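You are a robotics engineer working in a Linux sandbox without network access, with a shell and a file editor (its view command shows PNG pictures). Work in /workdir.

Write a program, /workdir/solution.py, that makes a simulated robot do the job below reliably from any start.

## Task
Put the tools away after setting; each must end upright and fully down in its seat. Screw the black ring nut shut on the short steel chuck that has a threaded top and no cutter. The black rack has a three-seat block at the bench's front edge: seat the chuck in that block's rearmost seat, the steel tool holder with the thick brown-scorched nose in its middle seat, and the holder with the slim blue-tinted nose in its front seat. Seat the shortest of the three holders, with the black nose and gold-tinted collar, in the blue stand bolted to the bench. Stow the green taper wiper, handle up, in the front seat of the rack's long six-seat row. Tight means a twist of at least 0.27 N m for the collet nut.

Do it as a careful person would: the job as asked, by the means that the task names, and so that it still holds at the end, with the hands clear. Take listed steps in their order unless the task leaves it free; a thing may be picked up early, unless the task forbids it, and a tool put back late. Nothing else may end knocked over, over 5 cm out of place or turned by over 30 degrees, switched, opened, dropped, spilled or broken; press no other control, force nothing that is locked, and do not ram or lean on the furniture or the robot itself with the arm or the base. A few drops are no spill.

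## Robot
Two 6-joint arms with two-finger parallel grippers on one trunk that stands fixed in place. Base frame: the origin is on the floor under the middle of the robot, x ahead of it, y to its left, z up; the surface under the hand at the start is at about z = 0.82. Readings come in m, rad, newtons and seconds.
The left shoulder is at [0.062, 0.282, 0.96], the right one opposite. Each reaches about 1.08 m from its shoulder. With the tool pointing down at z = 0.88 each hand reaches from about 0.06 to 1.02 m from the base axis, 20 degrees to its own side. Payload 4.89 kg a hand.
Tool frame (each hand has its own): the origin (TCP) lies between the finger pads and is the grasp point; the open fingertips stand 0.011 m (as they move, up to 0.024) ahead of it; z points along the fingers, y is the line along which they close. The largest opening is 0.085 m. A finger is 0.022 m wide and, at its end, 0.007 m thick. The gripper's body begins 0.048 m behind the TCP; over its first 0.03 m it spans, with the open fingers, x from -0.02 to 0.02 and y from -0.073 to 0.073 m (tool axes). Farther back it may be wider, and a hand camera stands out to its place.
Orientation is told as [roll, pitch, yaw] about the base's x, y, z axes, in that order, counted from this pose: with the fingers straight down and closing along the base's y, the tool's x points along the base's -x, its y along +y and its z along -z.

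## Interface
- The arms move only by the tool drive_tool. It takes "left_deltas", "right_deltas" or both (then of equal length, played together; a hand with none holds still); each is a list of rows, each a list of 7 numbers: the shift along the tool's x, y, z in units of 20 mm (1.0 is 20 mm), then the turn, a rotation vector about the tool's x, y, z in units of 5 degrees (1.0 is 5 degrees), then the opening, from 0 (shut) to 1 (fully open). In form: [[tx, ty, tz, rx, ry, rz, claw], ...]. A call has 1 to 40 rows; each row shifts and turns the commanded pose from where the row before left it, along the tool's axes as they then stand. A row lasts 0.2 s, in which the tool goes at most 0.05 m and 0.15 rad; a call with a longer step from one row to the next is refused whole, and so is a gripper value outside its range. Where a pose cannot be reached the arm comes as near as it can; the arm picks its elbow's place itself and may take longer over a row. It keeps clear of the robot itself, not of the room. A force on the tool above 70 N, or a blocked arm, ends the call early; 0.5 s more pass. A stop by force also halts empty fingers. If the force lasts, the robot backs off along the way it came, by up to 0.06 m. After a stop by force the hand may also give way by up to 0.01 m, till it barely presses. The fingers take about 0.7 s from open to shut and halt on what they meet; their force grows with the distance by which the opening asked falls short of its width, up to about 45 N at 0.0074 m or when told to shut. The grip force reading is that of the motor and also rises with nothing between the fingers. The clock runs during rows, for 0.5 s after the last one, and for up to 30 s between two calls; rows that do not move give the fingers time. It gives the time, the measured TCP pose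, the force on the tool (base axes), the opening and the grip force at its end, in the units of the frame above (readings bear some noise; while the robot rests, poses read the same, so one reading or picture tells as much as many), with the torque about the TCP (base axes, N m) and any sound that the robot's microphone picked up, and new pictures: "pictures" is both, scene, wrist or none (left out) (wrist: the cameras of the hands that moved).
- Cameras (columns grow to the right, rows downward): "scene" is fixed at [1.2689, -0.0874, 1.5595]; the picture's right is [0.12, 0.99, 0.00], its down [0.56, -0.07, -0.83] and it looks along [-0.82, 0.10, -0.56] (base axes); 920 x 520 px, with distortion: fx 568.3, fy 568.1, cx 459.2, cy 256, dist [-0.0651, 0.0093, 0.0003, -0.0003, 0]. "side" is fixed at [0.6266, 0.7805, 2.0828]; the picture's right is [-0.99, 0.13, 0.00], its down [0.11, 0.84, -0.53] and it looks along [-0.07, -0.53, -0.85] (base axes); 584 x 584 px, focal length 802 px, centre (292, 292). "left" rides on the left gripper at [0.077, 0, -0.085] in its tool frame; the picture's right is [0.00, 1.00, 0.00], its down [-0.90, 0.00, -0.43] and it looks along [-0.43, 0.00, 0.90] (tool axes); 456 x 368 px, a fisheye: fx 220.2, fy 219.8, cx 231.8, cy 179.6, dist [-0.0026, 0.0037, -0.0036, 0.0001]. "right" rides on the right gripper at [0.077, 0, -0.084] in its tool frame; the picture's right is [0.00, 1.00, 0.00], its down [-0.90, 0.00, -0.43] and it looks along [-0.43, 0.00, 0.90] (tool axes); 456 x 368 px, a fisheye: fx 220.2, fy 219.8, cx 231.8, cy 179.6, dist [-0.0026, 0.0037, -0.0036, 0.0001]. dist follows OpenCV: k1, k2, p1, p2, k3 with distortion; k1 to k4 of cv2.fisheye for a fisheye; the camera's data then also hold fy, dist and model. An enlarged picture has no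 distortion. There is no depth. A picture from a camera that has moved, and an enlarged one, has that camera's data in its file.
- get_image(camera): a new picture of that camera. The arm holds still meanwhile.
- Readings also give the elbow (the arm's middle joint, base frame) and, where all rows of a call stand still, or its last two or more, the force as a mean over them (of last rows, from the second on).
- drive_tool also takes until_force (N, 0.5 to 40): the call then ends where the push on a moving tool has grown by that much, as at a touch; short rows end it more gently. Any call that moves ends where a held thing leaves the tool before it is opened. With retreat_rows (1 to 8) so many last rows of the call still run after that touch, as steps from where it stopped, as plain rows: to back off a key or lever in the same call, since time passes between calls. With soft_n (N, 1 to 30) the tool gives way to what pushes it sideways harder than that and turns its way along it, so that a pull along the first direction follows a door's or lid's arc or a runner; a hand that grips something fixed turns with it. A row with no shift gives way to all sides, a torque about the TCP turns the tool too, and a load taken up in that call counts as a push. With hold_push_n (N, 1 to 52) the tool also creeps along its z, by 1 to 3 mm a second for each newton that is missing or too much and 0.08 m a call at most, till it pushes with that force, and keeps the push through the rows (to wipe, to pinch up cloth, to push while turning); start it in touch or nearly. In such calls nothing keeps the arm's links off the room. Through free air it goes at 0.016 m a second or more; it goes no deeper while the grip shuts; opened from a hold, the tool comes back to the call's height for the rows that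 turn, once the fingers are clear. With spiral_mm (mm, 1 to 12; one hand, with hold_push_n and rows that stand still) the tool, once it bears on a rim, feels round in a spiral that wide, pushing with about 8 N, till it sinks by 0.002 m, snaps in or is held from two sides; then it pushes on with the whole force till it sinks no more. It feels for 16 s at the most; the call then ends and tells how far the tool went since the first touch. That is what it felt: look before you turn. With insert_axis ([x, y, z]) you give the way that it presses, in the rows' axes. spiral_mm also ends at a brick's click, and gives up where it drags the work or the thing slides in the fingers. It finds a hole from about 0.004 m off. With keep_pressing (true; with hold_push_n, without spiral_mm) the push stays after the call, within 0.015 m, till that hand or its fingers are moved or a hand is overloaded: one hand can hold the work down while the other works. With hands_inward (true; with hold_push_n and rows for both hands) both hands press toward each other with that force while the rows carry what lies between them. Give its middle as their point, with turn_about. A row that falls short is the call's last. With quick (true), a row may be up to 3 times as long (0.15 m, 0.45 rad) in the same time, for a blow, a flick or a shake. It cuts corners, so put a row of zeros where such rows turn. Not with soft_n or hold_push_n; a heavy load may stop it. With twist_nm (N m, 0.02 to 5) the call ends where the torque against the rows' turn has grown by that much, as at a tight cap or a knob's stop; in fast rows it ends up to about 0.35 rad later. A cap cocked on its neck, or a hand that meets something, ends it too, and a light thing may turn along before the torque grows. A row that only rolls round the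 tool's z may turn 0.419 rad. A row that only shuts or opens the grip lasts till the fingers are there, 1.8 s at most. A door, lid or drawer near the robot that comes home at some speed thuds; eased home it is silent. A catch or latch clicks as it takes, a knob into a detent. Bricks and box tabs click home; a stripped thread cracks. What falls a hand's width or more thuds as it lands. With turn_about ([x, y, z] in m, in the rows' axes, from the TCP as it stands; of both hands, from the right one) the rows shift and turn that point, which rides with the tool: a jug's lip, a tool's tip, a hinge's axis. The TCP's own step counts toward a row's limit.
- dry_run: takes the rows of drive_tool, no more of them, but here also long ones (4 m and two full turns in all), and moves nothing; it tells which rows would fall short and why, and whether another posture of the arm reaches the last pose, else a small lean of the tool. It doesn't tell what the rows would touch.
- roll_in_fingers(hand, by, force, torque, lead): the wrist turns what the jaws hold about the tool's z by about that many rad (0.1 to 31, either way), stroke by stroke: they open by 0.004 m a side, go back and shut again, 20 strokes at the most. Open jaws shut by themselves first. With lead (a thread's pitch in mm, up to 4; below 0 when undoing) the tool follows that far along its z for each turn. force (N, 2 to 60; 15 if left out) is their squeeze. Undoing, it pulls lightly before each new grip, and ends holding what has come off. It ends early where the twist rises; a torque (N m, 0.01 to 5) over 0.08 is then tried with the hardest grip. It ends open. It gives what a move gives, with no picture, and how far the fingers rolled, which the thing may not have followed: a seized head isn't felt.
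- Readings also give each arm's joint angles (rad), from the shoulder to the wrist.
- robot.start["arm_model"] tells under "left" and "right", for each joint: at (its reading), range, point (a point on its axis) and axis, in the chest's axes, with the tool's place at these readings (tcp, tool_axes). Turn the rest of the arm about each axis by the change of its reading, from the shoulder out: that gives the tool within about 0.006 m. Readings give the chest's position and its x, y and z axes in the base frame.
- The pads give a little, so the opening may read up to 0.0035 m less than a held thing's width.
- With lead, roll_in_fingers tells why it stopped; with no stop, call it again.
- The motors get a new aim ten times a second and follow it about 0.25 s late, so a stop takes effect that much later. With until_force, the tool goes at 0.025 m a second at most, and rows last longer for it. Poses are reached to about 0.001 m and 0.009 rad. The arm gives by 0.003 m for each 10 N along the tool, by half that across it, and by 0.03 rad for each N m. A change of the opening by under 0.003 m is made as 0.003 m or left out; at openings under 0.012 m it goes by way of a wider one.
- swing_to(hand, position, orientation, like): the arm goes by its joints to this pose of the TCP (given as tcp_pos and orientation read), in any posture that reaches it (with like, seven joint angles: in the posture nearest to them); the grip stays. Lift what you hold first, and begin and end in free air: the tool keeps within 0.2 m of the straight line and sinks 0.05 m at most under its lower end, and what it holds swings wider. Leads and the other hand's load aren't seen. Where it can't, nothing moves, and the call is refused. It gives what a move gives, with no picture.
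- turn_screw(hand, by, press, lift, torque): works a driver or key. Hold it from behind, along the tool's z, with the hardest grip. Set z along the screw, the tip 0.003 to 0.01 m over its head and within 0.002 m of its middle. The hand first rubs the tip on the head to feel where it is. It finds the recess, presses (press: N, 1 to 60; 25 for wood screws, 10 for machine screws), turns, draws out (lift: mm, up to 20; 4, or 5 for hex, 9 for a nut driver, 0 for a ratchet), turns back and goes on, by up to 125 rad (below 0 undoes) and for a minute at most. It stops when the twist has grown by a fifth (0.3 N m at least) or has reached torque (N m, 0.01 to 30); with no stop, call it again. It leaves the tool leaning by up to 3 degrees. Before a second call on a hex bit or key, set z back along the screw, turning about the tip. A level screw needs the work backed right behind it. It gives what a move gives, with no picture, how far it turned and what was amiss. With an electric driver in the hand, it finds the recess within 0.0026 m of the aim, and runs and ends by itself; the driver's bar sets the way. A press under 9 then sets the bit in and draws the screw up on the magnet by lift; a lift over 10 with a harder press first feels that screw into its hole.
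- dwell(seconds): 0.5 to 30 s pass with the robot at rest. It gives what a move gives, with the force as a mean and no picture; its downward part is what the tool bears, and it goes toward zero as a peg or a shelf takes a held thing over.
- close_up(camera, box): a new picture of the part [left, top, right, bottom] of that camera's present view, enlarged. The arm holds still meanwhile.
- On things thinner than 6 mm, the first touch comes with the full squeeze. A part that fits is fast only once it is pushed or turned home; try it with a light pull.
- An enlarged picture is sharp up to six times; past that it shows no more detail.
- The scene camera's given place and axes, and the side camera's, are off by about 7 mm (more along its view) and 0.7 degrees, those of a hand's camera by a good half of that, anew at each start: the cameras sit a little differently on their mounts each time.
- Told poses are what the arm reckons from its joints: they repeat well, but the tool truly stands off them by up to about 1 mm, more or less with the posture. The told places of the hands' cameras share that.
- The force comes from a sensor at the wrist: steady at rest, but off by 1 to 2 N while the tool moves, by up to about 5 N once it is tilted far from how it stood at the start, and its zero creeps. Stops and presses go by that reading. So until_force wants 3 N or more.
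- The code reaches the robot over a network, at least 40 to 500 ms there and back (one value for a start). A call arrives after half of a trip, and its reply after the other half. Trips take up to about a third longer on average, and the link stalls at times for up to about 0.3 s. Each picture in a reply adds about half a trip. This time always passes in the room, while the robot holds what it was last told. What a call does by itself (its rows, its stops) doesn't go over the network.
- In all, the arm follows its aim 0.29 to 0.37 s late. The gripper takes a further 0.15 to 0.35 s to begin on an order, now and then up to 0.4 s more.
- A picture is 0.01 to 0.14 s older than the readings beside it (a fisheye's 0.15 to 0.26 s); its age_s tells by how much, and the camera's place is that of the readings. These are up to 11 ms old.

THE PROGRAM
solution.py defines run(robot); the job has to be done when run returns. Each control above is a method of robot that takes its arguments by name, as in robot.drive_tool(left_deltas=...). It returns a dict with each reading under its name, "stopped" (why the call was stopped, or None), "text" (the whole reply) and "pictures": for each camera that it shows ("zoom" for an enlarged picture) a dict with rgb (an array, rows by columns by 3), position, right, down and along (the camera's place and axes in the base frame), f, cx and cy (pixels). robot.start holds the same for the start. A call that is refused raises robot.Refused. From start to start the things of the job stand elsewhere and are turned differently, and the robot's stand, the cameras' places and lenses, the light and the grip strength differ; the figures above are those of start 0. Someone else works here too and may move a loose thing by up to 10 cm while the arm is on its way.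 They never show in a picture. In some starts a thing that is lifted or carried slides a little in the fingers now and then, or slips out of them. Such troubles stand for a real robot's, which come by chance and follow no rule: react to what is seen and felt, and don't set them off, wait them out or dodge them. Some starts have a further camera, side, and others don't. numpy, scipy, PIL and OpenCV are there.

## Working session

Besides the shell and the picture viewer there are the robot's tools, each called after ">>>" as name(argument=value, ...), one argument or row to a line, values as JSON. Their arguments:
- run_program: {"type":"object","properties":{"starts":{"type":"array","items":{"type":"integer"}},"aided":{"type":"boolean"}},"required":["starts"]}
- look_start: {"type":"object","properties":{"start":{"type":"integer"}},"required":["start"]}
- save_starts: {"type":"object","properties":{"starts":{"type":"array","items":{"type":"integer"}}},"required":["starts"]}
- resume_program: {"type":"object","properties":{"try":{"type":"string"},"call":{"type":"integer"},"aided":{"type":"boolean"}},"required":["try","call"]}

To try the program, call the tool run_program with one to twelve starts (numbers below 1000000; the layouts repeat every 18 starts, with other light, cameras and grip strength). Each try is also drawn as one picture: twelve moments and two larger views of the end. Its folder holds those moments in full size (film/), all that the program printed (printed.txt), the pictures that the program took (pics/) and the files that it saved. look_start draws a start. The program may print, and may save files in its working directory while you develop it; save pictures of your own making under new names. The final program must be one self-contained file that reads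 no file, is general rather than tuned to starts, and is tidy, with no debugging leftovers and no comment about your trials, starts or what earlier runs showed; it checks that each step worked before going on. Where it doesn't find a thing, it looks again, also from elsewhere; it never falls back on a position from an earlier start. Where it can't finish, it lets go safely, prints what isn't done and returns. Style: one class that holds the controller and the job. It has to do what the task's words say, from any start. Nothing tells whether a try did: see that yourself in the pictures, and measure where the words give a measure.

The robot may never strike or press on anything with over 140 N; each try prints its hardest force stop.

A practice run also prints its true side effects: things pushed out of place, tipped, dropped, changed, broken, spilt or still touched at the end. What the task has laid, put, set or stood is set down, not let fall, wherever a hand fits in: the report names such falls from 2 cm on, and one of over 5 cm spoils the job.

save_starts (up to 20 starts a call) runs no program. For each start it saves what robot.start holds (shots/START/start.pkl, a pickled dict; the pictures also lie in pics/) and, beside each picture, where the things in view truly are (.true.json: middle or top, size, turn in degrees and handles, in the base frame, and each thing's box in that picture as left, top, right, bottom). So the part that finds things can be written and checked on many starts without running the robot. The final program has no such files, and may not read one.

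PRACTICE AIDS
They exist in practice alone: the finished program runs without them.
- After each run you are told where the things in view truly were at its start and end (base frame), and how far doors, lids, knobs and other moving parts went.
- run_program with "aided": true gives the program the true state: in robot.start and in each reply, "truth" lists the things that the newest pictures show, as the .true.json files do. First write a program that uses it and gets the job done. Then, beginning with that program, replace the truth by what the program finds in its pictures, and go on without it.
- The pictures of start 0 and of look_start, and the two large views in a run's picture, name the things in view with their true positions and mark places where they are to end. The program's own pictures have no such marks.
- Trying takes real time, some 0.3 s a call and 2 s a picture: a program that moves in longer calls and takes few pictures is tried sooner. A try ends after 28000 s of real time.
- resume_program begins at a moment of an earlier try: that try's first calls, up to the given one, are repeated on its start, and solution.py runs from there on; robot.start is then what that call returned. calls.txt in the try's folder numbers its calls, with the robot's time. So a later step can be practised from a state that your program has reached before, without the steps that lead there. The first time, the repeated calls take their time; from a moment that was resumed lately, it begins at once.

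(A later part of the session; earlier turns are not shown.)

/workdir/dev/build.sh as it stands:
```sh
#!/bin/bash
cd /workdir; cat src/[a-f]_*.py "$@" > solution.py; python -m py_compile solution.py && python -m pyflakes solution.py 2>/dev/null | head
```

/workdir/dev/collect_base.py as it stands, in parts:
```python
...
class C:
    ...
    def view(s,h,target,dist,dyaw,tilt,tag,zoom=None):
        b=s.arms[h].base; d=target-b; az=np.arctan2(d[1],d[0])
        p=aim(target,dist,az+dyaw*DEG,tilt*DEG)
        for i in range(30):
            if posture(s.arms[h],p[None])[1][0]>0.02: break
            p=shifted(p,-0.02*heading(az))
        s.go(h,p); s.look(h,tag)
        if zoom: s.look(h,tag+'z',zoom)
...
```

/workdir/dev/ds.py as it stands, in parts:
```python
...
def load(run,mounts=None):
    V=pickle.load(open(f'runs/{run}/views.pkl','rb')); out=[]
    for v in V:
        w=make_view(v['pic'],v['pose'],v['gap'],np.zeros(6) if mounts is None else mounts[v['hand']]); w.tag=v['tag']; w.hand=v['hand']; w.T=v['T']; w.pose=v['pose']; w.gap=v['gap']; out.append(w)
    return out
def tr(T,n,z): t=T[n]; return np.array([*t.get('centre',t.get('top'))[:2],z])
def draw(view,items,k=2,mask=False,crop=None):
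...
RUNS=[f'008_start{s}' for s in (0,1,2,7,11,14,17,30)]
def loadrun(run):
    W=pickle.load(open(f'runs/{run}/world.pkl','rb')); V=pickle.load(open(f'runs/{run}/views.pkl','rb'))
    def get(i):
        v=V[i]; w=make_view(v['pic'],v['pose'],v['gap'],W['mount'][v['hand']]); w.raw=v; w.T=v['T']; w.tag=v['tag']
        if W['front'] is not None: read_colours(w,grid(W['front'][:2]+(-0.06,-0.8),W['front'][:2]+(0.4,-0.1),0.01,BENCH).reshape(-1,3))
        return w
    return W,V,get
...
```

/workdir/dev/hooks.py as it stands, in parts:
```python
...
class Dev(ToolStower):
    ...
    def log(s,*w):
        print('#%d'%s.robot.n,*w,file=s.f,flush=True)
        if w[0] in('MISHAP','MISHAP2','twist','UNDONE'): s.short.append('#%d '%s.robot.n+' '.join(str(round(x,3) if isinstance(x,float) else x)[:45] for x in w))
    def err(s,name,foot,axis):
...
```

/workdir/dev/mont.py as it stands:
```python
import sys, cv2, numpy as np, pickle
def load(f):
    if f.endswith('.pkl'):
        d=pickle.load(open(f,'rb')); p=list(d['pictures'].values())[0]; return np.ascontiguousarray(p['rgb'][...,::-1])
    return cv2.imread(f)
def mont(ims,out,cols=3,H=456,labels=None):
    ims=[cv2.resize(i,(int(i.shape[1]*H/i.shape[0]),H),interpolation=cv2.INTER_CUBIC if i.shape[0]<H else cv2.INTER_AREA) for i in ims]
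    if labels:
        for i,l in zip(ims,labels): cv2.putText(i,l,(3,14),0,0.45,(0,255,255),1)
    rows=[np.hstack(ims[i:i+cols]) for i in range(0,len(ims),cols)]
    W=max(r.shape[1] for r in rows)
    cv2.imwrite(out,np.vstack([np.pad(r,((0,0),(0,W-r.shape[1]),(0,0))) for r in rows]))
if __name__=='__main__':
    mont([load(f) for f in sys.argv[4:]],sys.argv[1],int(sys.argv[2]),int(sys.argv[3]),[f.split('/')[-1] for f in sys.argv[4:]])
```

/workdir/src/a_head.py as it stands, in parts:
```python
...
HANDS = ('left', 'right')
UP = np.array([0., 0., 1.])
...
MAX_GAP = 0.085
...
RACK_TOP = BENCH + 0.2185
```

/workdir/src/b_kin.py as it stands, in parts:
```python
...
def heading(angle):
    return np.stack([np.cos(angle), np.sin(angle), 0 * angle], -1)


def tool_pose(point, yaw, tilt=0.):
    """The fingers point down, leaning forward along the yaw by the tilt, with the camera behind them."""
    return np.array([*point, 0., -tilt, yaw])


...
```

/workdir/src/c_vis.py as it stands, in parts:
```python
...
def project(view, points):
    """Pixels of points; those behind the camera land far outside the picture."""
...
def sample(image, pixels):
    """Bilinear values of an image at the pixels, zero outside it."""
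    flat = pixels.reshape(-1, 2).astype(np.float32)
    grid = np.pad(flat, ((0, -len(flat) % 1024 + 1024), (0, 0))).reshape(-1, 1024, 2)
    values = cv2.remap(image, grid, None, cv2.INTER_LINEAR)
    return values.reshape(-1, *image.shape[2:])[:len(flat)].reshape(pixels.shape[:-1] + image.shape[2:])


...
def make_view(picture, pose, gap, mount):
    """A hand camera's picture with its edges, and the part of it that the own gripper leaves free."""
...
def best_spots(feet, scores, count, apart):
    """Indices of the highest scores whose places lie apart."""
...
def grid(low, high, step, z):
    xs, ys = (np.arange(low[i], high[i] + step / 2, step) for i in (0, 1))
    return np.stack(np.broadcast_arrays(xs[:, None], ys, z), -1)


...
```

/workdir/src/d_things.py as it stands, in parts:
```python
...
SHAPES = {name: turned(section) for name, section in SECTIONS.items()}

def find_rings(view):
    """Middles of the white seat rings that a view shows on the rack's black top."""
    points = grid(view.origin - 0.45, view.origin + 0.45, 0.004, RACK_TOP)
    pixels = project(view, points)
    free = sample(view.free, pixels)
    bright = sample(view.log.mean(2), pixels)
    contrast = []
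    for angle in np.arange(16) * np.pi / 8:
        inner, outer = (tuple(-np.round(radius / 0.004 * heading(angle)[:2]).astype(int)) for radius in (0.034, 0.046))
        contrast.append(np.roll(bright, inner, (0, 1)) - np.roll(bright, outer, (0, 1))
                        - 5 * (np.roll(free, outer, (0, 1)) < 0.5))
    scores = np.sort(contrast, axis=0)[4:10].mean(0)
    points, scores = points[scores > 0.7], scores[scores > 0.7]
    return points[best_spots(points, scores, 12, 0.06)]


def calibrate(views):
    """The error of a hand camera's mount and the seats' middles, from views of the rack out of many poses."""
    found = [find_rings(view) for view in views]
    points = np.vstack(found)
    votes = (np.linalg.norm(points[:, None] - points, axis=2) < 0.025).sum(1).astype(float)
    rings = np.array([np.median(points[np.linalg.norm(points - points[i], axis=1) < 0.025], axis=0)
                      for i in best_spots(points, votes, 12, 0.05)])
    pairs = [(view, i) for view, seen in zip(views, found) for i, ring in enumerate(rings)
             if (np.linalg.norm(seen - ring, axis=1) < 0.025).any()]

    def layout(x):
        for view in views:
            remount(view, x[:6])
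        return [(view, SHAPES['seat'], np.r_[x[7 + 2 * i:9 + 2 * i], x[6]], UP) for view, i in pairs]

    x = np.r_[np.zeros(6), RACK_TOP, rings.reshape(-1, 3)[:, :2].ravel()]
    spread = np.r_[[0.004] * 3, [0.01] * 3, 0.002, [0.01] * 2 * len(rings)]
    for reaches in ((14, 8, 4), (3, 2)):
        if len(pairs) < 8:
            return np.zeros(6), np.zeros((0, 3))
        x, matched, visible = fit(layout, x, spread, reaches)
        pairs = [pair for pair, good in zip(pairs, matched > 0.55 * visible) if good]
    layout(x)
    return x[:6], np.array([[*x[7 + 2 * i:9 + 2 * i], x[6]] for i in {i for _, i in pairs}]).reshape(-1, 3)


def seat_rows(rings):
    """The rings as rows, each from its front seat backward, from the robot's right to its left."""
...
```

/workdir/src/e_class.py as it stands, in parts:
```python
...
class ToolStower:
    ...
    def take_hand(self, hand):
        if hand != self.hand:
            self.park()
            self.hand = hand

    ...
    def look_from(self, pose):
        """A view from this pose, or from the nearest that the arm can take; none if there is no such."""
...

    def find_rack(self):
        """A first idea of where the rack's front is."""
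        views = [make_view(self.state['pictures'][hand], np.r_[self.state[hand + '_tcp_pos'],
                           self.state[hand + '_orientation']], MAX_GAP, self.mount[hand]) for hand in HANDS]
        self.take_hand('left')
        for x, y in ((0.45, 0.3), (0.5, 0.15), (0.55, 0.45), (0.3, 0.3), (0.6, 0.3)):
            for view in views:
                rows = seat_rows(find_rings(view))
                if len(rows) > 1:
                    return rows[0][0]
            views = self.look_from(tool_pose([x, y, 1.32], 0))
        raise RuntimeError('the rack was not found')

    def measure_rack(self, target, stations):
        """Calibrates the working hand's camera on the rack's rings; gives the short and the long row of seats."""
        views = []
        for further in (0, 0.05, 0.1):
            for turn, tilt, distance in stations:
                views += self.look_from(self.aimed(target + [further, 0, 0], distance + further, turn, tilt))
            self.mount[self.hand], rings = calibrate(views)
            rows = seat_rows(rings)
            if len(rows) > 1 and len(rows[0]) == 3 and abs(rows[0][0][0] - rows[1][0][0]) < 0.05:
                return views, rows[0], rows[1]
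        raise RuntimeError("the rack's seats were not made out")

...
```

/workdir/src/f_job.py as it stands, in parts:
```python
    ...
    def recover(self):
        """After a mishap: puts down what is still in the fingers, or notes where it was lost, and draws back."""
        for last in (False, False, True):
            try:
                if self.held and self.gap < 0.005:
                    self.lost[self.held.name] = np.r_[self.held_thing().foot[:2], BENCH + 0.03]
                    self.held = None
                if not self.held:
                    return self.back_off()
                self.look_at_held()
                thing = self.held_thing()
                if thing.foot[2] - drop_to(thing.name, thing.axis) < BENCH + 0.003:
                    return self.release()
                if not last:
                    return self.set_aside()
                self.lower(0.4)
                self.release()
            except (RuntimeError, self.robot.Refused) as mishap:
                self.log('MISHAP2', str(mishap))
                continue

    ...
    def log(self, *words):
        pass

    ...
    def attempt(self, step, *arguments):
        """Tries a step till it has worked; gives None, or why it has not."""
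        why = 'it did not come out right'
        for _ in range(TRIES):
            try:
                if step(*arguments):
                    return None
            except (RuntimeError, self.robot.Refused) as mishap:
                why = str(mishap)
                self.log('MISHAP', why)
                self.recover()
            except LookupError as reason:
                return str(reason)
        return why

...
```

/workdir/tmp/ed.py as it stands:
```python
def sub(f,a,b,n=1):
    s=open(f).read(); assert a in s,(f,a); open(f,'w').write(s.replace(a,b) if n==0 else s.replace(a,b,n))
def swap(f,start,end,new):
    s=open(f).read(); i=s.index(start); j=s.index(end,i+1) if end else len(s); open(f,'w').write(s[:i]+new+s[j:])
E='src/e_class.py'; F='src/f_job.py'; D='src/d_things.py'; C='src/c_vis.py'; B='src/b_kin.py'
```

>>> run_program(
  starts=[1,2,4,6],
  aided=true,
)

```text
start 1: the program ran to its end; ended at 511 s after 231 calls; force stops 0; side effects: none; picture: runs/013_start1/film.png
truly, at the start (base frame, m): collet chuck middle [0.72, 0.02, 0.882], turned -90.0 degrees; taper wiper middle [0.615, 0.004, 0.873], turned 161.0 degrees; rack seat 7 top [0.47, 0.355, 1.008], turned -90.0 degrees; rack seat 3 top [0.654, 0.217, 1.008], turned -90.0 degrees; tool holder middle [0.523, -0.465, 0.907], turned 117.0 degrees; rack seat 2 top [0.549, 0.211, 1.008], turned -90.0 degrees; tool holder middle [0.506, -0.244, 0.912], turned -88.0 degrees; rack seat 1 top [0.462, 0.203, 1.008], turned -90.0 degrees; tool holder middle [0.495, -0.11, 0.897], turned -90.0 degrees; assembly stand top [0.72, 0.02, 0.832], turned -90.0 degrees
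truly, at the end (base frame, m): collet chuck middle [0.653, 0.216, 1.057], turned -86.0 degrees; taper wiper middle [0.47, 0.355, 1.064], turned -178.0 degrees; rack seat 7 top [0.47, 0.355, 1.008], turned -90.0 degrees; rack seat 3 top [0.654, 0.217, 1.008], turned -90.0 degrees; tool holder middle [0.55, 0.211, 1.095], turned -142.0 degrees; rack seat 2 top [0.549, 0.211, 1.008], turned -90.0 degrees; tool holder middle [0.462, 0.204, 1.1], turned -18.0 degrees; rack seat 1 top [0.462, 0.203, 1.008], turned -90.0 degrees; tool holder middle [0.719, 0.02, 0.91], turned -99.0 degrees; assembly stand top [0.72, 0.02, 0.832], turned -90.0 degrees
truly, parts that move: bench scale tare button slides from 0 (shut) to 2 (open) mm: -0 at the start, -0 to -0 on the way, -0 at the end
#58 MISHAP the collet nut slipped in the fingers; #60 MISHAP2 the collet nut slipped in the fingers; #108 twist 0.38 top 0.938 at 706.947; #109 twist 0.45 top 0.938 at 706.947

start 2: the program ran to its end; ended at 22 s after 13 calls; force stops 0; side effects: none; picture: runs/013_start2/film.png
truly, at the start (base frame, m): collet chuck middle [0.82, 0.12, 0.882], turned -90.0 degrees; taper wiper middle [0.654, 0.13, 0.873], turned -13.0 degrees; rack seat 7 top [0.57, 0.455, 1.008], turned -90.0 degrees; rack seat 3 top [0.754, 0.317, 1.008], turned -90.0 degrees; tool holder middle [0.612, -0.263, 0.907], turned 101.0 degrees; rack seat 2 top [0.649, 0.311, 1.008], turned -90.0 degrees; tool holder middle [0.621, -0.135, 0.912], turned 101.0 degrees; rack seat 1 top [0.562, 0.303, 1.008], turned -90.0 degrees; tool holder middle [0.614, -0.022, 0.897], turned 133.0 degrees; assembly stand top [0.82, 0.12, 0.832], turned -90.0 degrees
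truly, at the end (base frame, m): collet chuck middle [0.82, 0.12, 0.882], turned -90.0 degrees; taper wiper middle [0.654, 0.13, 0.873], turned -13.0 degrees; rack seat 7 top [0.57, 0.455, 1.008], turned -90.0 degrees; rack seat 3 top [0.754, 0.317, 1.008], turned -90.0 degrees; tool holder middle [0.612, -0.263, 0.907], turned 101.0 degrees; rack seat 2 top [0.649, 0.311, 1.008], turned -90.0 degrees; tool holder middle [0.621, -0.135, 0.912], turned 101.0 degrees; rack seat 1 top [0.562, 0.303, 1.008], turned -90.0 degrees; tool holder middle [0.614, -0.022, 0.897], turned 133.0 degrees; assembly stand top [0.82, 0.12, 0.832], turned -90.0 degrees
Not done: the look round the bench ('left').
#11 MISHAP the rack was not found; #13 UNDONE the look round the bench 'left'

start 4: the program ran to its end; ended at 22 s after 13 calls; force stops 0; side effects: none; picture: runs/013_start4/film.png
truly, at the start (base frame, m): collet chuck middle [0.77, 0.07, 0.882], turned -90.0 degrees; taper wiper middle [0.537, 0.096, 0.873], turned -161.0 degrees; rack seat 7 top [0.52, 0.405, 1.008], turned -90.0 degrees; rack seat 3 top [0.704, 0.267, 1.008], turned -90.0 degrees; tool holder middle [0.57, -0.419, 0.907], turned -68.0 degrees; rack seat 2 top [0.599, 0.261, 1.008], turned -90.0 degrees; tool holder middle [0.559, -0.175, 0.912], turned -69.0 degrees; rack seat 1 top [0.512, 0.253, 1.008], turned -90.0 degrees; tool holder middle [0.562, -0.079, 0.897], turned 164.0 degrees; assembly stand top [0.77, 0.07, 0.832], turned -90.0 degrees
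truly, at the end (base frame, m): collet chuck middle [0.77, 0.07, 0.882], turned -90.0 degrees; taper wiper middle [0.537, 0.096, 0.873], turned -161.0 degrees; rack seat 7 top [0.52, 0.405, 1.008], turned -90.0 degrees; rack seat 3 top [0.704, 0.267, 1.008], turned -90.0 degrees; tool holder middle [0.57, -0.419, 0.907], turned -68.0 degrees; rack seat 2 top [0.599, 0.261, 1.008], turned -90.0 degrees; tool holder middle [0.559, -0.175, 0.912], turned -69.0 degrees; rack seat 1 top [0.512, 0.253, 1.008], turned -90.0 degrees; tool holder middle [0.562, -0.079, 0.897], turned 164.0 degrees; assembly stand top [0.77, 0.07, 0.832], turned -90.0 degrees
Not done: the look round the bench ('left').
#11 MISHAP the rack was not found; #13 UNDONE the look round the bench 'left'

start 6: the program ran to its end; ended at 454 s after 218 calls; force stops 0; side effects: none; picture: runs/013_start6/film.png
truly, at the start (base frame, m): collet chuck middle [0.77, 0.07, 0.882], turned -90.0 degrees; taper wiper middle [0.545, 0.037, 0.873], turned 70.0 degrees; rack seat 7 top [0.52, 0.405, 1.008], turned -90.0 degrees; rack seat 3 top [0.704, 0.267, 1.008], turned -90.0 degrees; tool holder middle [0.563, -0.372, 0.907], turned -168.0 degrees; rack seat 2 top [0.599, 0.261, 1.008], turned -90.0 degrees; tool holder middle [0.582, -0.167, 0.912], turned -20.0 degrees; rack seat 1 top [0.512, 0.253, 1.008], turned -90.0 degrees; tool holder middle [0.556, -0.067, 0.897], turned 99.0 degrees; assembly stand top [0.77, 0.07, 0.832], turned -90.0 degrees; collet nut middle [0.67, -0.15, 0.831], turned -90.0 degrees; tube cap middle [0.75, -0.27, 0.906], turned -90.0 degrees
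truly, at the end (base frame, m): collet chuck middle [0.704, 0.266, 1.057], turned -102.0 degrees; taper wiper middle [0.52, 0.405, 1.064], turned 70.0 degrees; rack seat 7 top [0.52, 0.405, 1.008], turned -90.0 degrees; rack seat 3 top [0.704, 0.267, 1.008], turned -90.0 degrees; tool holder middle [0.599, 0.261, 1.095], turned -83.0 degrees; rack seat 2 top [0.599, 0.261, 1.008], turned -90.0 degrees; tool holder middle [0.512, 0.253, 1.1], turned 40.0 degrees; rack seat 1 top [0.512, 0.253, 1.008], turned -90.0 degrees; tool holder middle [0.769, 0.069, 0.91], turned 98.0 degrees; assembly stand top [0.77, 0.07, 0.832], turned -90.0 degrees
#86 twist 0.44 top 0.938 at 730.407
```

```bash
cd /workdir; cut -c1-200 runs/013_start2/log.txt; sed -n '/#5[4-9] /,/#66 /p' runs/013_start1/log.txt | cut -c1-250 | head -30; cat > tmp/a3.py <<'EOF'
exec(open('dev/ds.py').read())
ims=[]
for r in ('013_start2','013_start4'):
    W,V,get=loadrun(r)
    for i in range(len(V)):
        v=get(i); R=find_rings(v); print(r,i,len(R),[len(x) for x in seat_rows(R)])
        ims.append(draw(v,[(SHAPES['seat'],p,UP) for p in R],1,mask=True))
mont(ims,'tmp/m.png',5,300)
EOF
python tmp/a3.py
```

```text
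   #1 t3 r 13  [0.3003, -0.5204, 1.2696] [0.1 0.1 0. ] F [-0.5, 0.8, 0.5] T [-0.11, -0.08, -0.03] gap 0.0851 0.1 
   #2 t5 l 6  [0.45, 0.2996, 1.3199] [0. 0. 0.] F [-0.1, -0.1, -0.5] T [0.03, 0.0, 0.0] gap 0.0851 0.0 
#3 look 0 look_from<find_rack
   #4 t8 l 7  [0.5, 0.1498, 1.3201] [0. 0. 0.] F [0.1, -0.1, 0.3] T [0.01, 0.03, 0.0] gap 0.0851 0.0 
#5 look 1 look_from<find_rack
   #6 t11 l 11  [0.5499, 0.4503, 1.3201] [-0.1  0.   0. ] F [-0.1, -0.1, 0.0] T [0.03, -0.01, 0.01] gap 0.0851 0.1 
#7 look 2 look_from<find_rack
   #8 t14 l 10  [0.2998, 0.3, 1.3194] [0. 0. 0.] F [0.2, 0.4, 0.2] T [-0.05, 0.04, 0.01] gap 0.0851 0.1 
#9 look 3 look_from<find_rack
   #10 t18 l 11  [0.5997, 0.2999, 1.3202] [0. 0. 0.] F [-0.3, -0.2, 0.0] T [0.03, -0.08, -0.01] gap 0.0851 0.0 
#11 look 4 look_from<find_rack
#11 MISHAP the rack was not found
   #12 t19 l 1  [0.5996, 0.2999, 1.3203] [0. 0. 0.] F [-0.2, -0.3, -0.1] T [0.04, -0.06, -0.01] gap 0.0851 0.0 
   #13 t22 l 12  [0.3505, 0.5793, 1.3307] [-0.1  0.   0. ] F [0.3, -0.4, 0.0] T [0.09, 0.05, 0.0] gap 0.0851 0.0 
#13 UNDONE the look round the bench 'left'
#54 look 23 recheck<recheck
#54 recheck nut [ 0.1  0.3 -0. ] err [ 1.8 -0.2  0.1] tilt 0.0 true 0
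   #55 t110 r 12 {'until_force': 7} [0.6217, -0.2005, 0.8435] [ -0.3  -0.1 -19.7] F [0.0, -0.1, 0.1] T [-0.02, 0.01, 0.0] gap 0.0744 0.0 
   #56 t112 r 1  [0.6217, -0.2005, 0.8434] [ -0.3  -0.1 -19.7] F [0.2, -0.1, 0.3] T [-0.02, 0.02, 0.0] gap 0.0493 33.0 
   #57 t114 r 6  [0.6216, -0.2004, 0.8635] [ -0.3  -0.1 -19.7] F [-0.1, -0.6, -1.1] T [0.08, -0.02, -0.02] gap 0.0493 34.0 
   #58 t116 r 8  [0.622, -0.2005, 0.9486] [ -0.4   0.1 -19.7] F [0.3, 0.2, 0.1] T [-0.03, 0.07, -0.01] gap 0.0211 2.0 stopped in row 6 (right hand): the held thing left the tool; the commanded pose is now the
#58 MISHAP the collet nut slipped in the fingers
#59 look 24 look_at_held<look_at_held
#59 held nut shift [-0.  0.  0.] turn 0.0 err [  0.9  -3.5 105.3] tilt 0.3 true 0
   #60 t118 r 7  [0.598, -0.1669, 0.8781] [ -0.3  -0.1 -19.7] F [-0.1, -0.4, 0.6] T [0.05, -0.01, 0.0] gap 0.0 27.0 
#60 MISHAP2 the collet nut slipped in the fingers
   #61 t120 r 1  [0.5981, -0.167, 0.8782] [ -0.3  -0.1 -19.7] F [-0.1, 0.1, 0.4] T [-0.02, -0.01, 0.0] gap 0.0496 0.1 
   #62 t122 r 7  [0.5981, -0.1661, 0.9482] [ -0.3  -0.1 -19.7] F [-0.2, 0.2, 0.4] T [-0.04, -0.03, -0.01] gap 0.0496 0.0 
   #63 t127 r 22  [0.3006, -0.521, 1.2699] [-0.1 -0.1  0.2] F [0.4, 0.1, -0.1] T [-0.02, 0.07, 0.0] gap 0.0496 0.0 
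   #64 t133 l 26  [0.7214, 0.0204, 1.0208] [  0.  -19.8  -6.2] F [-0.7, -0.6, 0.6] T [0.1, -0.03, 0.06] gap 0.0851 0.1 
#65 look 25 look_around<measure_chuck
   #66 t138 l 19  [0.7179, 0.0188, 1.0222] [   0.3  -19.9 -131.2] F [0.1, -0.3, 1.0] T [0.05, 0.0, -0.02] gap 0.0851 0.0 
013_start2 0 1 []
013_start2 1 3 [2]
013_start2 2 2 [2]
013_start2 3 0 []
013_start2 4 3 [2]
013_start4 0 3 [2]
013_start4 1 3 [2]
013_start4 2 6 [3]
013_start4 3 3 [2]
013_start4 4 6 [2, 4]
```

View /workdir/tmp/m.png

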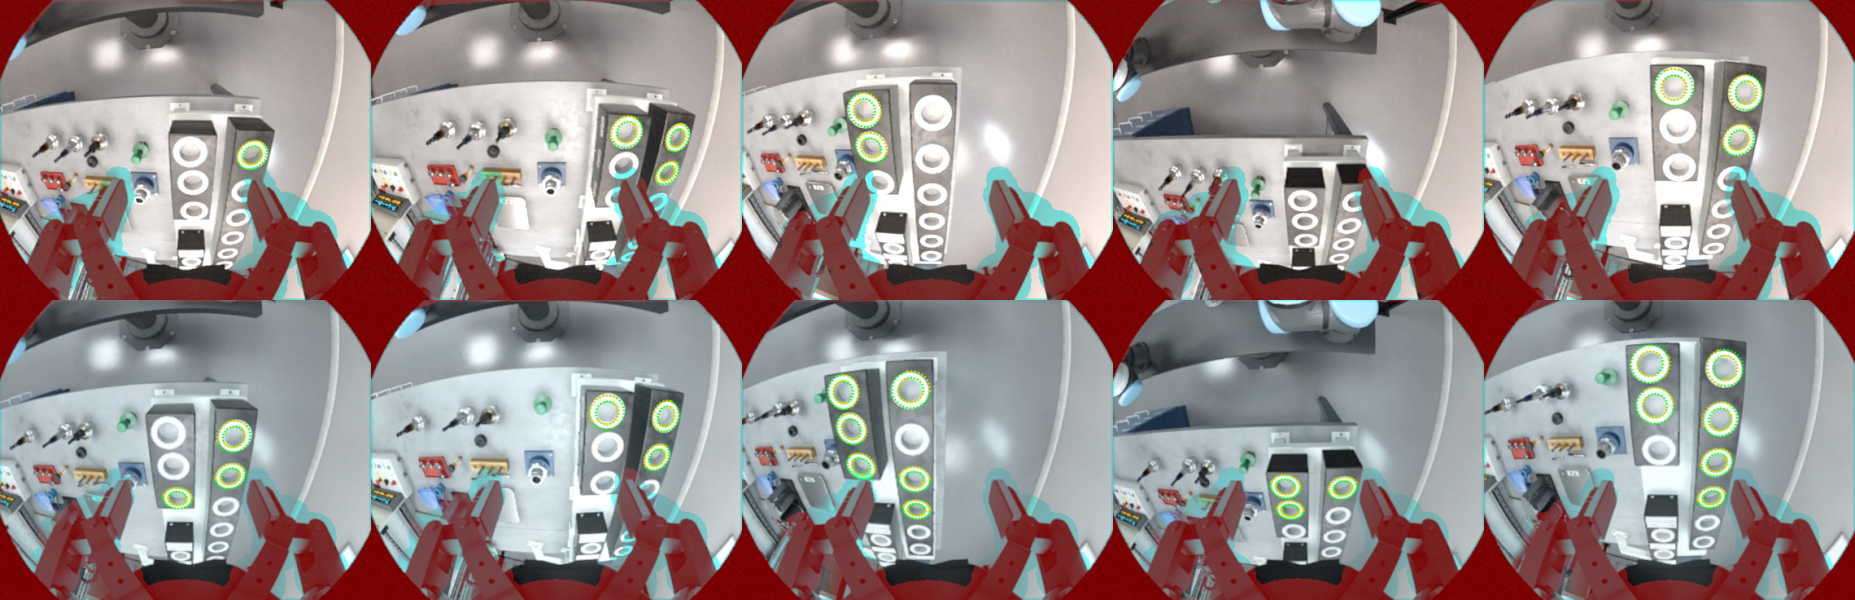

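```bash
cd /workdir; cat > tmp/a4.py <<'EOF'
exec(open('dev/ds.py').read())
import json
def scoremap(view):
    points = grid(view.origin - 0.45, view.origin + 0.45, 0.004, RACK_TOP)
    pixels = project(view, points)
    free = sample(view.free, pixels)
    bright = sample(view.log.mean(2), pixels)
    contrast = []; white=[]
    for angle in np.arange(16) * np.pi / 8:
        inner, outer = (tuple(-np.round(radius / 0.004 * heading(angle)[:2]).astype(int)) for radius in (0.033, 0.046))
        contrast.append(np.roll(bright, inner, (0, 1)) - np.roll(bright, outer, (0, 1)) - 5 * (np.roll(free, outer, (0, 1)) < 0.5))
        white.append(np.roll(bright, inner, (0, 1)))
    c=np.sort(contrast, axis=0); w=np.sort(white,axis=0)
    return points.reshape(-1,3), c.reshape(16,-1), w.reshape(16,-1)-np.percentile(bright[free>.5],99)
views=[]
for s in range(18):
    st=pickle.load(open(f'shots/{s}/start.pkl','rb'))
    f=glob.glob(f'shots/{s}/**/*scene*.true.json',recursive=True)[0]; T=json.load(open(f)); T=T if isinstance(T,list) else T.get('things',T)
    s1=np.array([t for t in T if t['name']=='rack seat 1'][0]['top'])
    for h in HANDS: views.append((f'{s}{h[0]}',make_view(st['pictures'][h],np.r_[st[h+'_tcp_pos'],st[h+'_orientation']],MAX_GAP,np.zeros(6)),s1))
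for r,s1 in (('013_start2',[0.562,0.303,0]),('013_start4',[0.512,0.253,0])):
    W,V,get=loadrun(r)
    views+=[(r[-1]+'v%d'%i,get(i),np.array(s1)) for i in range(len(V))]
rel=np.array([[0,0],[.087,.008],[.192,.014],[.008,.152],[.118,.152],[.228,.152]])
for n,v,s1 in views:
    P,c,w=scoremap(v)
    out=[]
    for sc in (c[4:10].mean(0), c[3:8].mean(0)-np.maximum(-w[3]-0.3,0)):
        d=np.linalg.norm(P[:,None,:2]-(s1[:2]+rel),axis=2)
        tv=[sc[d[:,k]<0.02].max(initial=-9) for k in range(5)]
        onrack=(P[:,0]>s1[0]+0.25)&(P[:,1]>s1[1]-0.05)&(P[:,1]<s1[1]+0.2)
        far=(d.min(1)>0.06)&~onrack
        out.append(' '.join('%4.1f'%max(t,-1) for t in tv)+' F %.2f'%sc[far].max())
    print('%4s'%n,' | '.join(out))
EOF
python tmp/a4.py
```

```text
  0l  0.9  0.9  0.8  1.2 -1.0 F 0.35 |  0.8  0.9  0.7  1.1 -1.0 F 0.14
  0r  1.2  0.9  0.2 -1.0 -1.0 F 0.28 |  1.2  0.8 -0.3 -1.0 -1.0 F 0.10
  1l  1.1  0.9  0.9  1.3 -1.0 F 0.29 |  1.0  0.9  0.9  1.2 -1.0 F 0.10
  1r  1.3  1.1 -1.0 -1.0 -1.0 F 0.29 |  1.3  1.0 -1.0 -1.0 -1.0 F 0.14
  2l  0.7  0.6  0.6  0.2 -1.0 F 0.23 |  0.6  0.6  0.6 -0.9 -1.0 F 0.12
  2r  0.7  0.0 -1.0 -1.0 -1.0 F 0.35 |  0.6 -0.1 -1.0 -1.0 -1.0 F 0.10
  3l  0.8  0.7  0.8  1.2  0.9 F 0.28 |  0.7  0.7  0.8  1.2  0.7 F 0.06
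  3r  1.3  0.8  0.1 -1.0 -1.0 F 0.25 |  1.2  0.7 -1.0 -1.0 -1.0 F 0.14
  4l  0.8  0.7  0.2 -0.2 -1.0 F 0.23 |  0.8  0.7 -0.2 -1.0 -1.0 F 0.09
  4r  1.0  0.5  0.2 -1.0 -1.0 F 0.19 |  0.9  0.4  0.1 -1.0 -1.0 F 0.06
  5l  0.8  0.7 -0.4 -0.7 -1.0 F 0.21 |  0.8  0.7 -1.0 -1.0 -1.0 F 0.07
  5r  0.9  0.4 -0.0 -1.0 -1.0 F 0.20 |  0.7  0.3 -0.2 -1.0 -1.0 F 0.07
  6l  0.8  0.7  0.7  0.9 -1.0 F 0.26 |  0.7  0.6  0.6  0.2 -1.0 F 0.06
  6r  1.3  0.7  0.1 -1.0 -1.0 F 0.32 |  1.2  0.6 -1.0 -1.0 -1.0 F 0.08
  7l  0.9  0.8  0.7  1.2 -0.1 F 0.22 |  0.8  0.8  0.7  1.2 -1.0 F 0.03
  7r -1.0  0.0  0.4 -1.0 -1.0 F 0.43 | -1.0 -0.7 -0.2 -1.0 -1.0 F 0.12
  8l  0.9  0.9  0.8  1.1 -1.0 F 0.31 |  0.9  0.9  0.7  1.0 -1.0 F -0.02
  8r  1.1  0.6 -1.0 -1.0 -1.0 F 0.27 |  1.1  0.2 -1.0 -1.0 -1.0 F 0.13
  9l  0.8  0.7  0.8  1.2  0.3 F 0.22 |  0.7  0.7  0.7  1.2 -1.0 F 0.07
  9r  1.3  0.8 -1.0 -1.0 -1.0 F 0.23 |  1.2  0.7 -1.0 -1.0 -1.0 F 0.11
 10l  0.9  0.8  0.2 -0.6 -1.0 F 0.24 |  0.9  0.8 -0.4 -1.0 -1.0 F 0.06
 10r  1.0  0.6 -1.0 -1.0 -1.0 F 0.33 |  0.9  0.6 -1.0 -1.0 -1.0 F 0.10
 11l  0.9  0.9  1.0  1.3  0.7 F 0.23 |  0.8  0.9  0.9  1.3 -1.0 F -0.02
 11r  0.8  0.3 -0.0 -1.0 -1.0 F 0.22 |  0.4  0.2 -0.2 -1.0 -1.0 F 0.06
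 12l  0.8  0.8  0.8  1.2  0.0 F 0.27 |  0.7  0.7  0.6  1.2 -1.0 F 0.08
 12r  1.2  0.9  0.7 -1.0 -1.0 F 0.32 |  1.2  0.8  0.7 -1.0 -1.0 F 0.06
 13l  0.9  0.9  0.9  1.3 -1.0 F 0.36 |  0.9  0.9  0.8  1.3 -1.0 F 0.03
 13r  0.3  0.3  0.2 -1.0 -1.0 F 0.19 | -0.3 -0.3 -0.1 -1.0 -1.0 F 0.09
 14l  1.1  0.9  0.9  1.6  1.1 F 0.27 |  1.0  0.8  0.8  1.5  1.0 F -0.01
 14r  1.3  1.0  0.7 -1.0 -1.0 F 0.28 |  1.3  0.9 -0.1 -1.0 -1.0 F 0.10
 15l  1.1  0.6  0.8  1.2 -1.0 F 0.28 |  1.0  0.4  0.8  1.1 -1.0 F 0.07
 15r  1.0  0.8  0.5 -1.0 -1.0 F 0.26 |  0.8  0.7  0.4 -1.0 -1.0 F 0.11
 16l  0.9  0.9  0.9  1.1  0.2 F 0.25 |  0.8  0.8  0.7  1.0 -1.0 F 0.02
 16r  0.9  0.2 -1.0 -1.0 -1.0 F 0.28 |  0.8 -0.2 -1.0 -1.0 -1.0 F 0.13
 17l  0.9  0.9  0.9  1.1 -1.0 F 0.26 |  0.8  0.9  0.8  0.8 -1.0 F 0.00
 17r  1.1 -0.0 -1.0  0.0  0.1 F 0.27 |  1.1 -0.7 -1.0 -0.9 -0.4 F 0.13
 2v0  0.6  0.6  0.6  0.9 -1.0 F 0.26 |  0.5  0.6  0.5  0.9 -1.0 F 0.07
 2v1  1.0  0.7 -1.0  1.1  0.8 F 0.26 |  0.9 -0.0 -1.0  1.0  0.7 F 0.13
 2v2  0.9  0.9 -0.3  0.6  0.5 F 0.22 |  0.9  0.8 -1.0  0.6  0.5 F 0.09
 2v3  0.7  0.6 -1.0 -0.6 -0.9 F 0.38 |  0.7  0.5 -1.0 -1.0 -1.0 F 0.16
 2v4  0.7  0.5  0.5  1.2  0.9 F 0.30 |  0.7  0.5  0.5  1.1  0.8 F 0.06
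 4v0  0.6  0.7  0.8  0.9  0.8 F 0.28 |  0.6  0.7  0.6  0.9  0.8 F 0.20
 4v1  0.8  0.7  0.3  1.2  1.0 F 0.27 |  0.7  0.7 -0.1  1.1  0.9 F 0.24
 4v2  1.0  1.1  1.0  0.9  0.7 F 0.27 |  0.9  1.0 -0.1  0.8  0.6 F 0.12
 4v3  0.8  0.8 -1.0  0.8  0.6 F 0.35 |  0.7  0.8 -1.0  0.7  0.6 F 0.15
 4v4  0.8  0.7  0.7  1.2  0.9 F 0.22 |  0.8  0.7  0.6  1.1  0.9 F 0.04
```

```bash
cd /workdir; python - <<'EOF'
exec(open('tmp/ed.py').read())
swap(D,"def find_rings(","    pairs = [(view, i)",'''def find_rings(view):
    """Middles of the white seat rings that a view shows on the rack's black top."""
    points = grid(view.origin - 0.45, view.origin + 0.45, 0.004, RACK_TOP)
    pixels = project(view, points)
    free = sample(view.free, pixels) > 0.5
    bright = sample(view.log.mean(2), pixels)
    rims, surrounds = (np.array([np.roll(image, np.round(radius / 0.004 * heading(angle)[:2]).astype(int), (0, 1))
                                 for angle in np.arange(16) * np.pi / 8])
                       for image, radius in ((bright, 0.033), (bright + 5 * ~free, 0.046)))
    dullness = np.percentile(bright[free], 99) - np.sort(rims, axis=0)[3]
    scores = np.sort(rims - surrounds, axis=0)[3:8].mean(0) - np.maximum(dullness - 0.3, 0)
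    points, scores = points[scores > 0.3], scores[scores > 0.3]
    return points[best_spots(points, scores, 12, 0.06)]


def merged(found):
    """One middle for each ring, from the rings that several views gave."""
    points = np.vstack(found)
    together = np.linalg.norm(points[:, None] - points, axis=2) < 0.025
    return np.array([np.median(points[together[i]], axis=0)
                     for i in best_spots(points, together.sum(1).astype(float), 12, 0.05)]).reshape(-1, 3)


def calibrate(views):
    """The error of a hand camera's mount and the seats' middles, from views of the rack out of many poses."""
    found = [find_rings(view) for view in views]
    rings = merged(found)
''')
sub(D,"rings.reshape(-1, 3)[:, :2].ravel()","rings[:, :2].ravel()")
swap(E,"    def find_rack(","    def measure_rack(",'''    def find_rack(self):
        """A first idea of where the rack's front is."""
        start = self.robot.start
        views = [make_view(start['pictures'][hand], np.r_[start[hand + '_tcp_pos'], start[hand + '_orientation']],
                           MAX_GAP, self.mount[hand]) for hand in HANDS]
        self.take_hand('left')
        for x, y in ((0.55, 0.3), (0.55, 0.15), (0.55, 0.45), (0.4, 0.3), (0.7, 0.3)):
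            views += self.look_from(tool_pose([x, y, 1.32], 0))
            rows = seat_rows(merged([find_rings(view) for view in views]))
            if len(rows) > 1:
                return np.r_[min(rows[0][0][0], rows[1][0][0]), rows[0][0][1:]]
        raise RuntimeError('the rack was not found')

''')
sub(F,'''            try:
                if self.held and self.gap < 0.005:
''','''            try:
                self.state = self.robot.dwell(seconds=1)
                if self.held and self.gap < 0.005:
''')
sub('dev/hooks.py',"        if w[0] in(","        if w[0]=='MISHAP' and 'Error' in traceback.format_exc()[-200:] and 'RuntimeError' not in traceback.format_exc()[-300:]: print(traceback.format_exc(),file=s.f)\n        if w[0] in(")
sub(F,"            except LookupError as reason:\n","            except LookupError as reason:\n                self.log('MISHAP', reason)\n")
EOF
cat > tmp/a5.py <<'EOF'
exec(open('dev/ds.py').read())
for r in RUNS+['013_start1','013_start6','010_start0','010_start3']:
    V=load(r); s1=tr(V[-1].T,'rack seat 1',0) if 'rack seat 1' in V[-1].T else None
    for h in HANDS:
        W=[v for v in V if v.hand==h and (v.tag=='cal' or 'measure_rack' in v.tag)]
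        if not W: continue
        m,R=calibrate(W); rows=seat_rows(R)
        print(r,h,len(W),len(R),[len(x) for x in rows],np.round((rows[0][0]-s1)[:2]*1000,1),np.round((rows[0][2]-s1-[.192,.014,0])[:2]*1000,1),np.round((rows[1][0]-s1-[.008,.152,0])[:2]*1000,1),round(R[0,2],4))
EOF
python tmp/a5.py
```

```text
008_start0 left 6 8 [3, 5] [1.3 0.4] [ 0.1 -0.2] [ 1.3 -0.7] 1.0387
008_start0 right 6 7 [3, 4] [ 0.1 -0.8] [ 0.1 -2.3] [ 0.7 -1.6] 1.0388
008_start1 left 6 8 [3, 5] [-0.2  1. ] [-0.2  0.3] [-0.2  0.7] 1.0388
008_start1 right 6 7 [3, 4] [1.6 0.4] [ 1.6 -0.6] [ 1.9 -0.3] 1.0394
008_start2 left 6 7 [3, 4] [1.5 0.5] [ 0.6 -0. ] [ 1.4 -0.2] 1.0386
008_start2 right 6 7 [3, 4] [-0.5 -1.1] [-0.7 -2.2] [-0.4 -2.1] 1.0383
008_start7 left 6 8 [3, 5] [1.3 1.7] [0.8 1.9] [0.5 1.4] 1.0398
008_start7 right 6 7 [3, 4] [-0.4  0.3] [ 0.4 -0.6] [-0.2  0.5] 1.0389
008_start11 left 6 8 [3, 5] [-0.4  1. ] [-0.3  0.1] [-0.2  0.9] 1.039
008_start11 right 6 7 [3, 4] [ 0.8 -0.8] [ 0.2 -1.8] [ 0.9 -1.7] 1.0391
008_start14 left 6 8 [3, 5] [0.8 0.7] [1.1 0.8] [0.1 0.7] 1.0389
008_start14 right 6 7 [3, 4] [ 1.1 -0.9] [ 1.9 -2.3] [ 1.8 -1.2] 1.0394
008_start17 left 6 8 [3, 5] [-0.8  2.1] [-0.9  0.8] [-0.2  1.6] 1.0389
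008_start17 right 6 7 [3, 4] [1.1 0.2] [ 1.1 -1.3] [ 1.8 -0.2] 1.0385
008_start30 left 6 8 [3, 5] [0.2 0.9] [-0.8  0.6] [-0.1 -0.1] 1.0387
008_start30 right 6 7 [3, 4] [1.7 0.5] [ 1.9 -0.7] [2.1 0. ] 1.0398
013_start1 left 6 8 [3, 5] [-0.   0.9] [-0.1  0.3] [-0.1  0.5] 1.0386
013_start1 right 6 7 [3, 4] [1.5 0.3] [ 1.6 -0.8] [ 1.9 -0.4] 1.0398
013_start6 left 6 9 [3, 5] [0.3 0.5] [0.5 0. ] [0.4 0.3] 1.0387
013_start6 right 6 7 [3, 4] [-0.6 -0.9] [-0.7 -2.1] [-0.3 -1.5] 1.0388
010_start0 left 6 8 [3, 5] [1.3 0.5] [ 0.1 -0.3] [ 1.4 -0.7] 1.0387
010_start0 right 6 7 [3, 4] [ 0.  -0.8] [ 0.1 -1.9] [ 0.4 -1.5] 1.0391
010_start3 left 6 8 [3, 5] [-0.6  0.5] [-1. -1.] [ 0.2 -0.2] 1.0389
010_start3 right 6 7 [3, 4] [1.4 1.2] [ 1.3 -0.1] [1.9 0.8] 1.0385
```

```bash
cd /workdir; dev/build.sh dev/hooks.py
```

```text
(no output)
```

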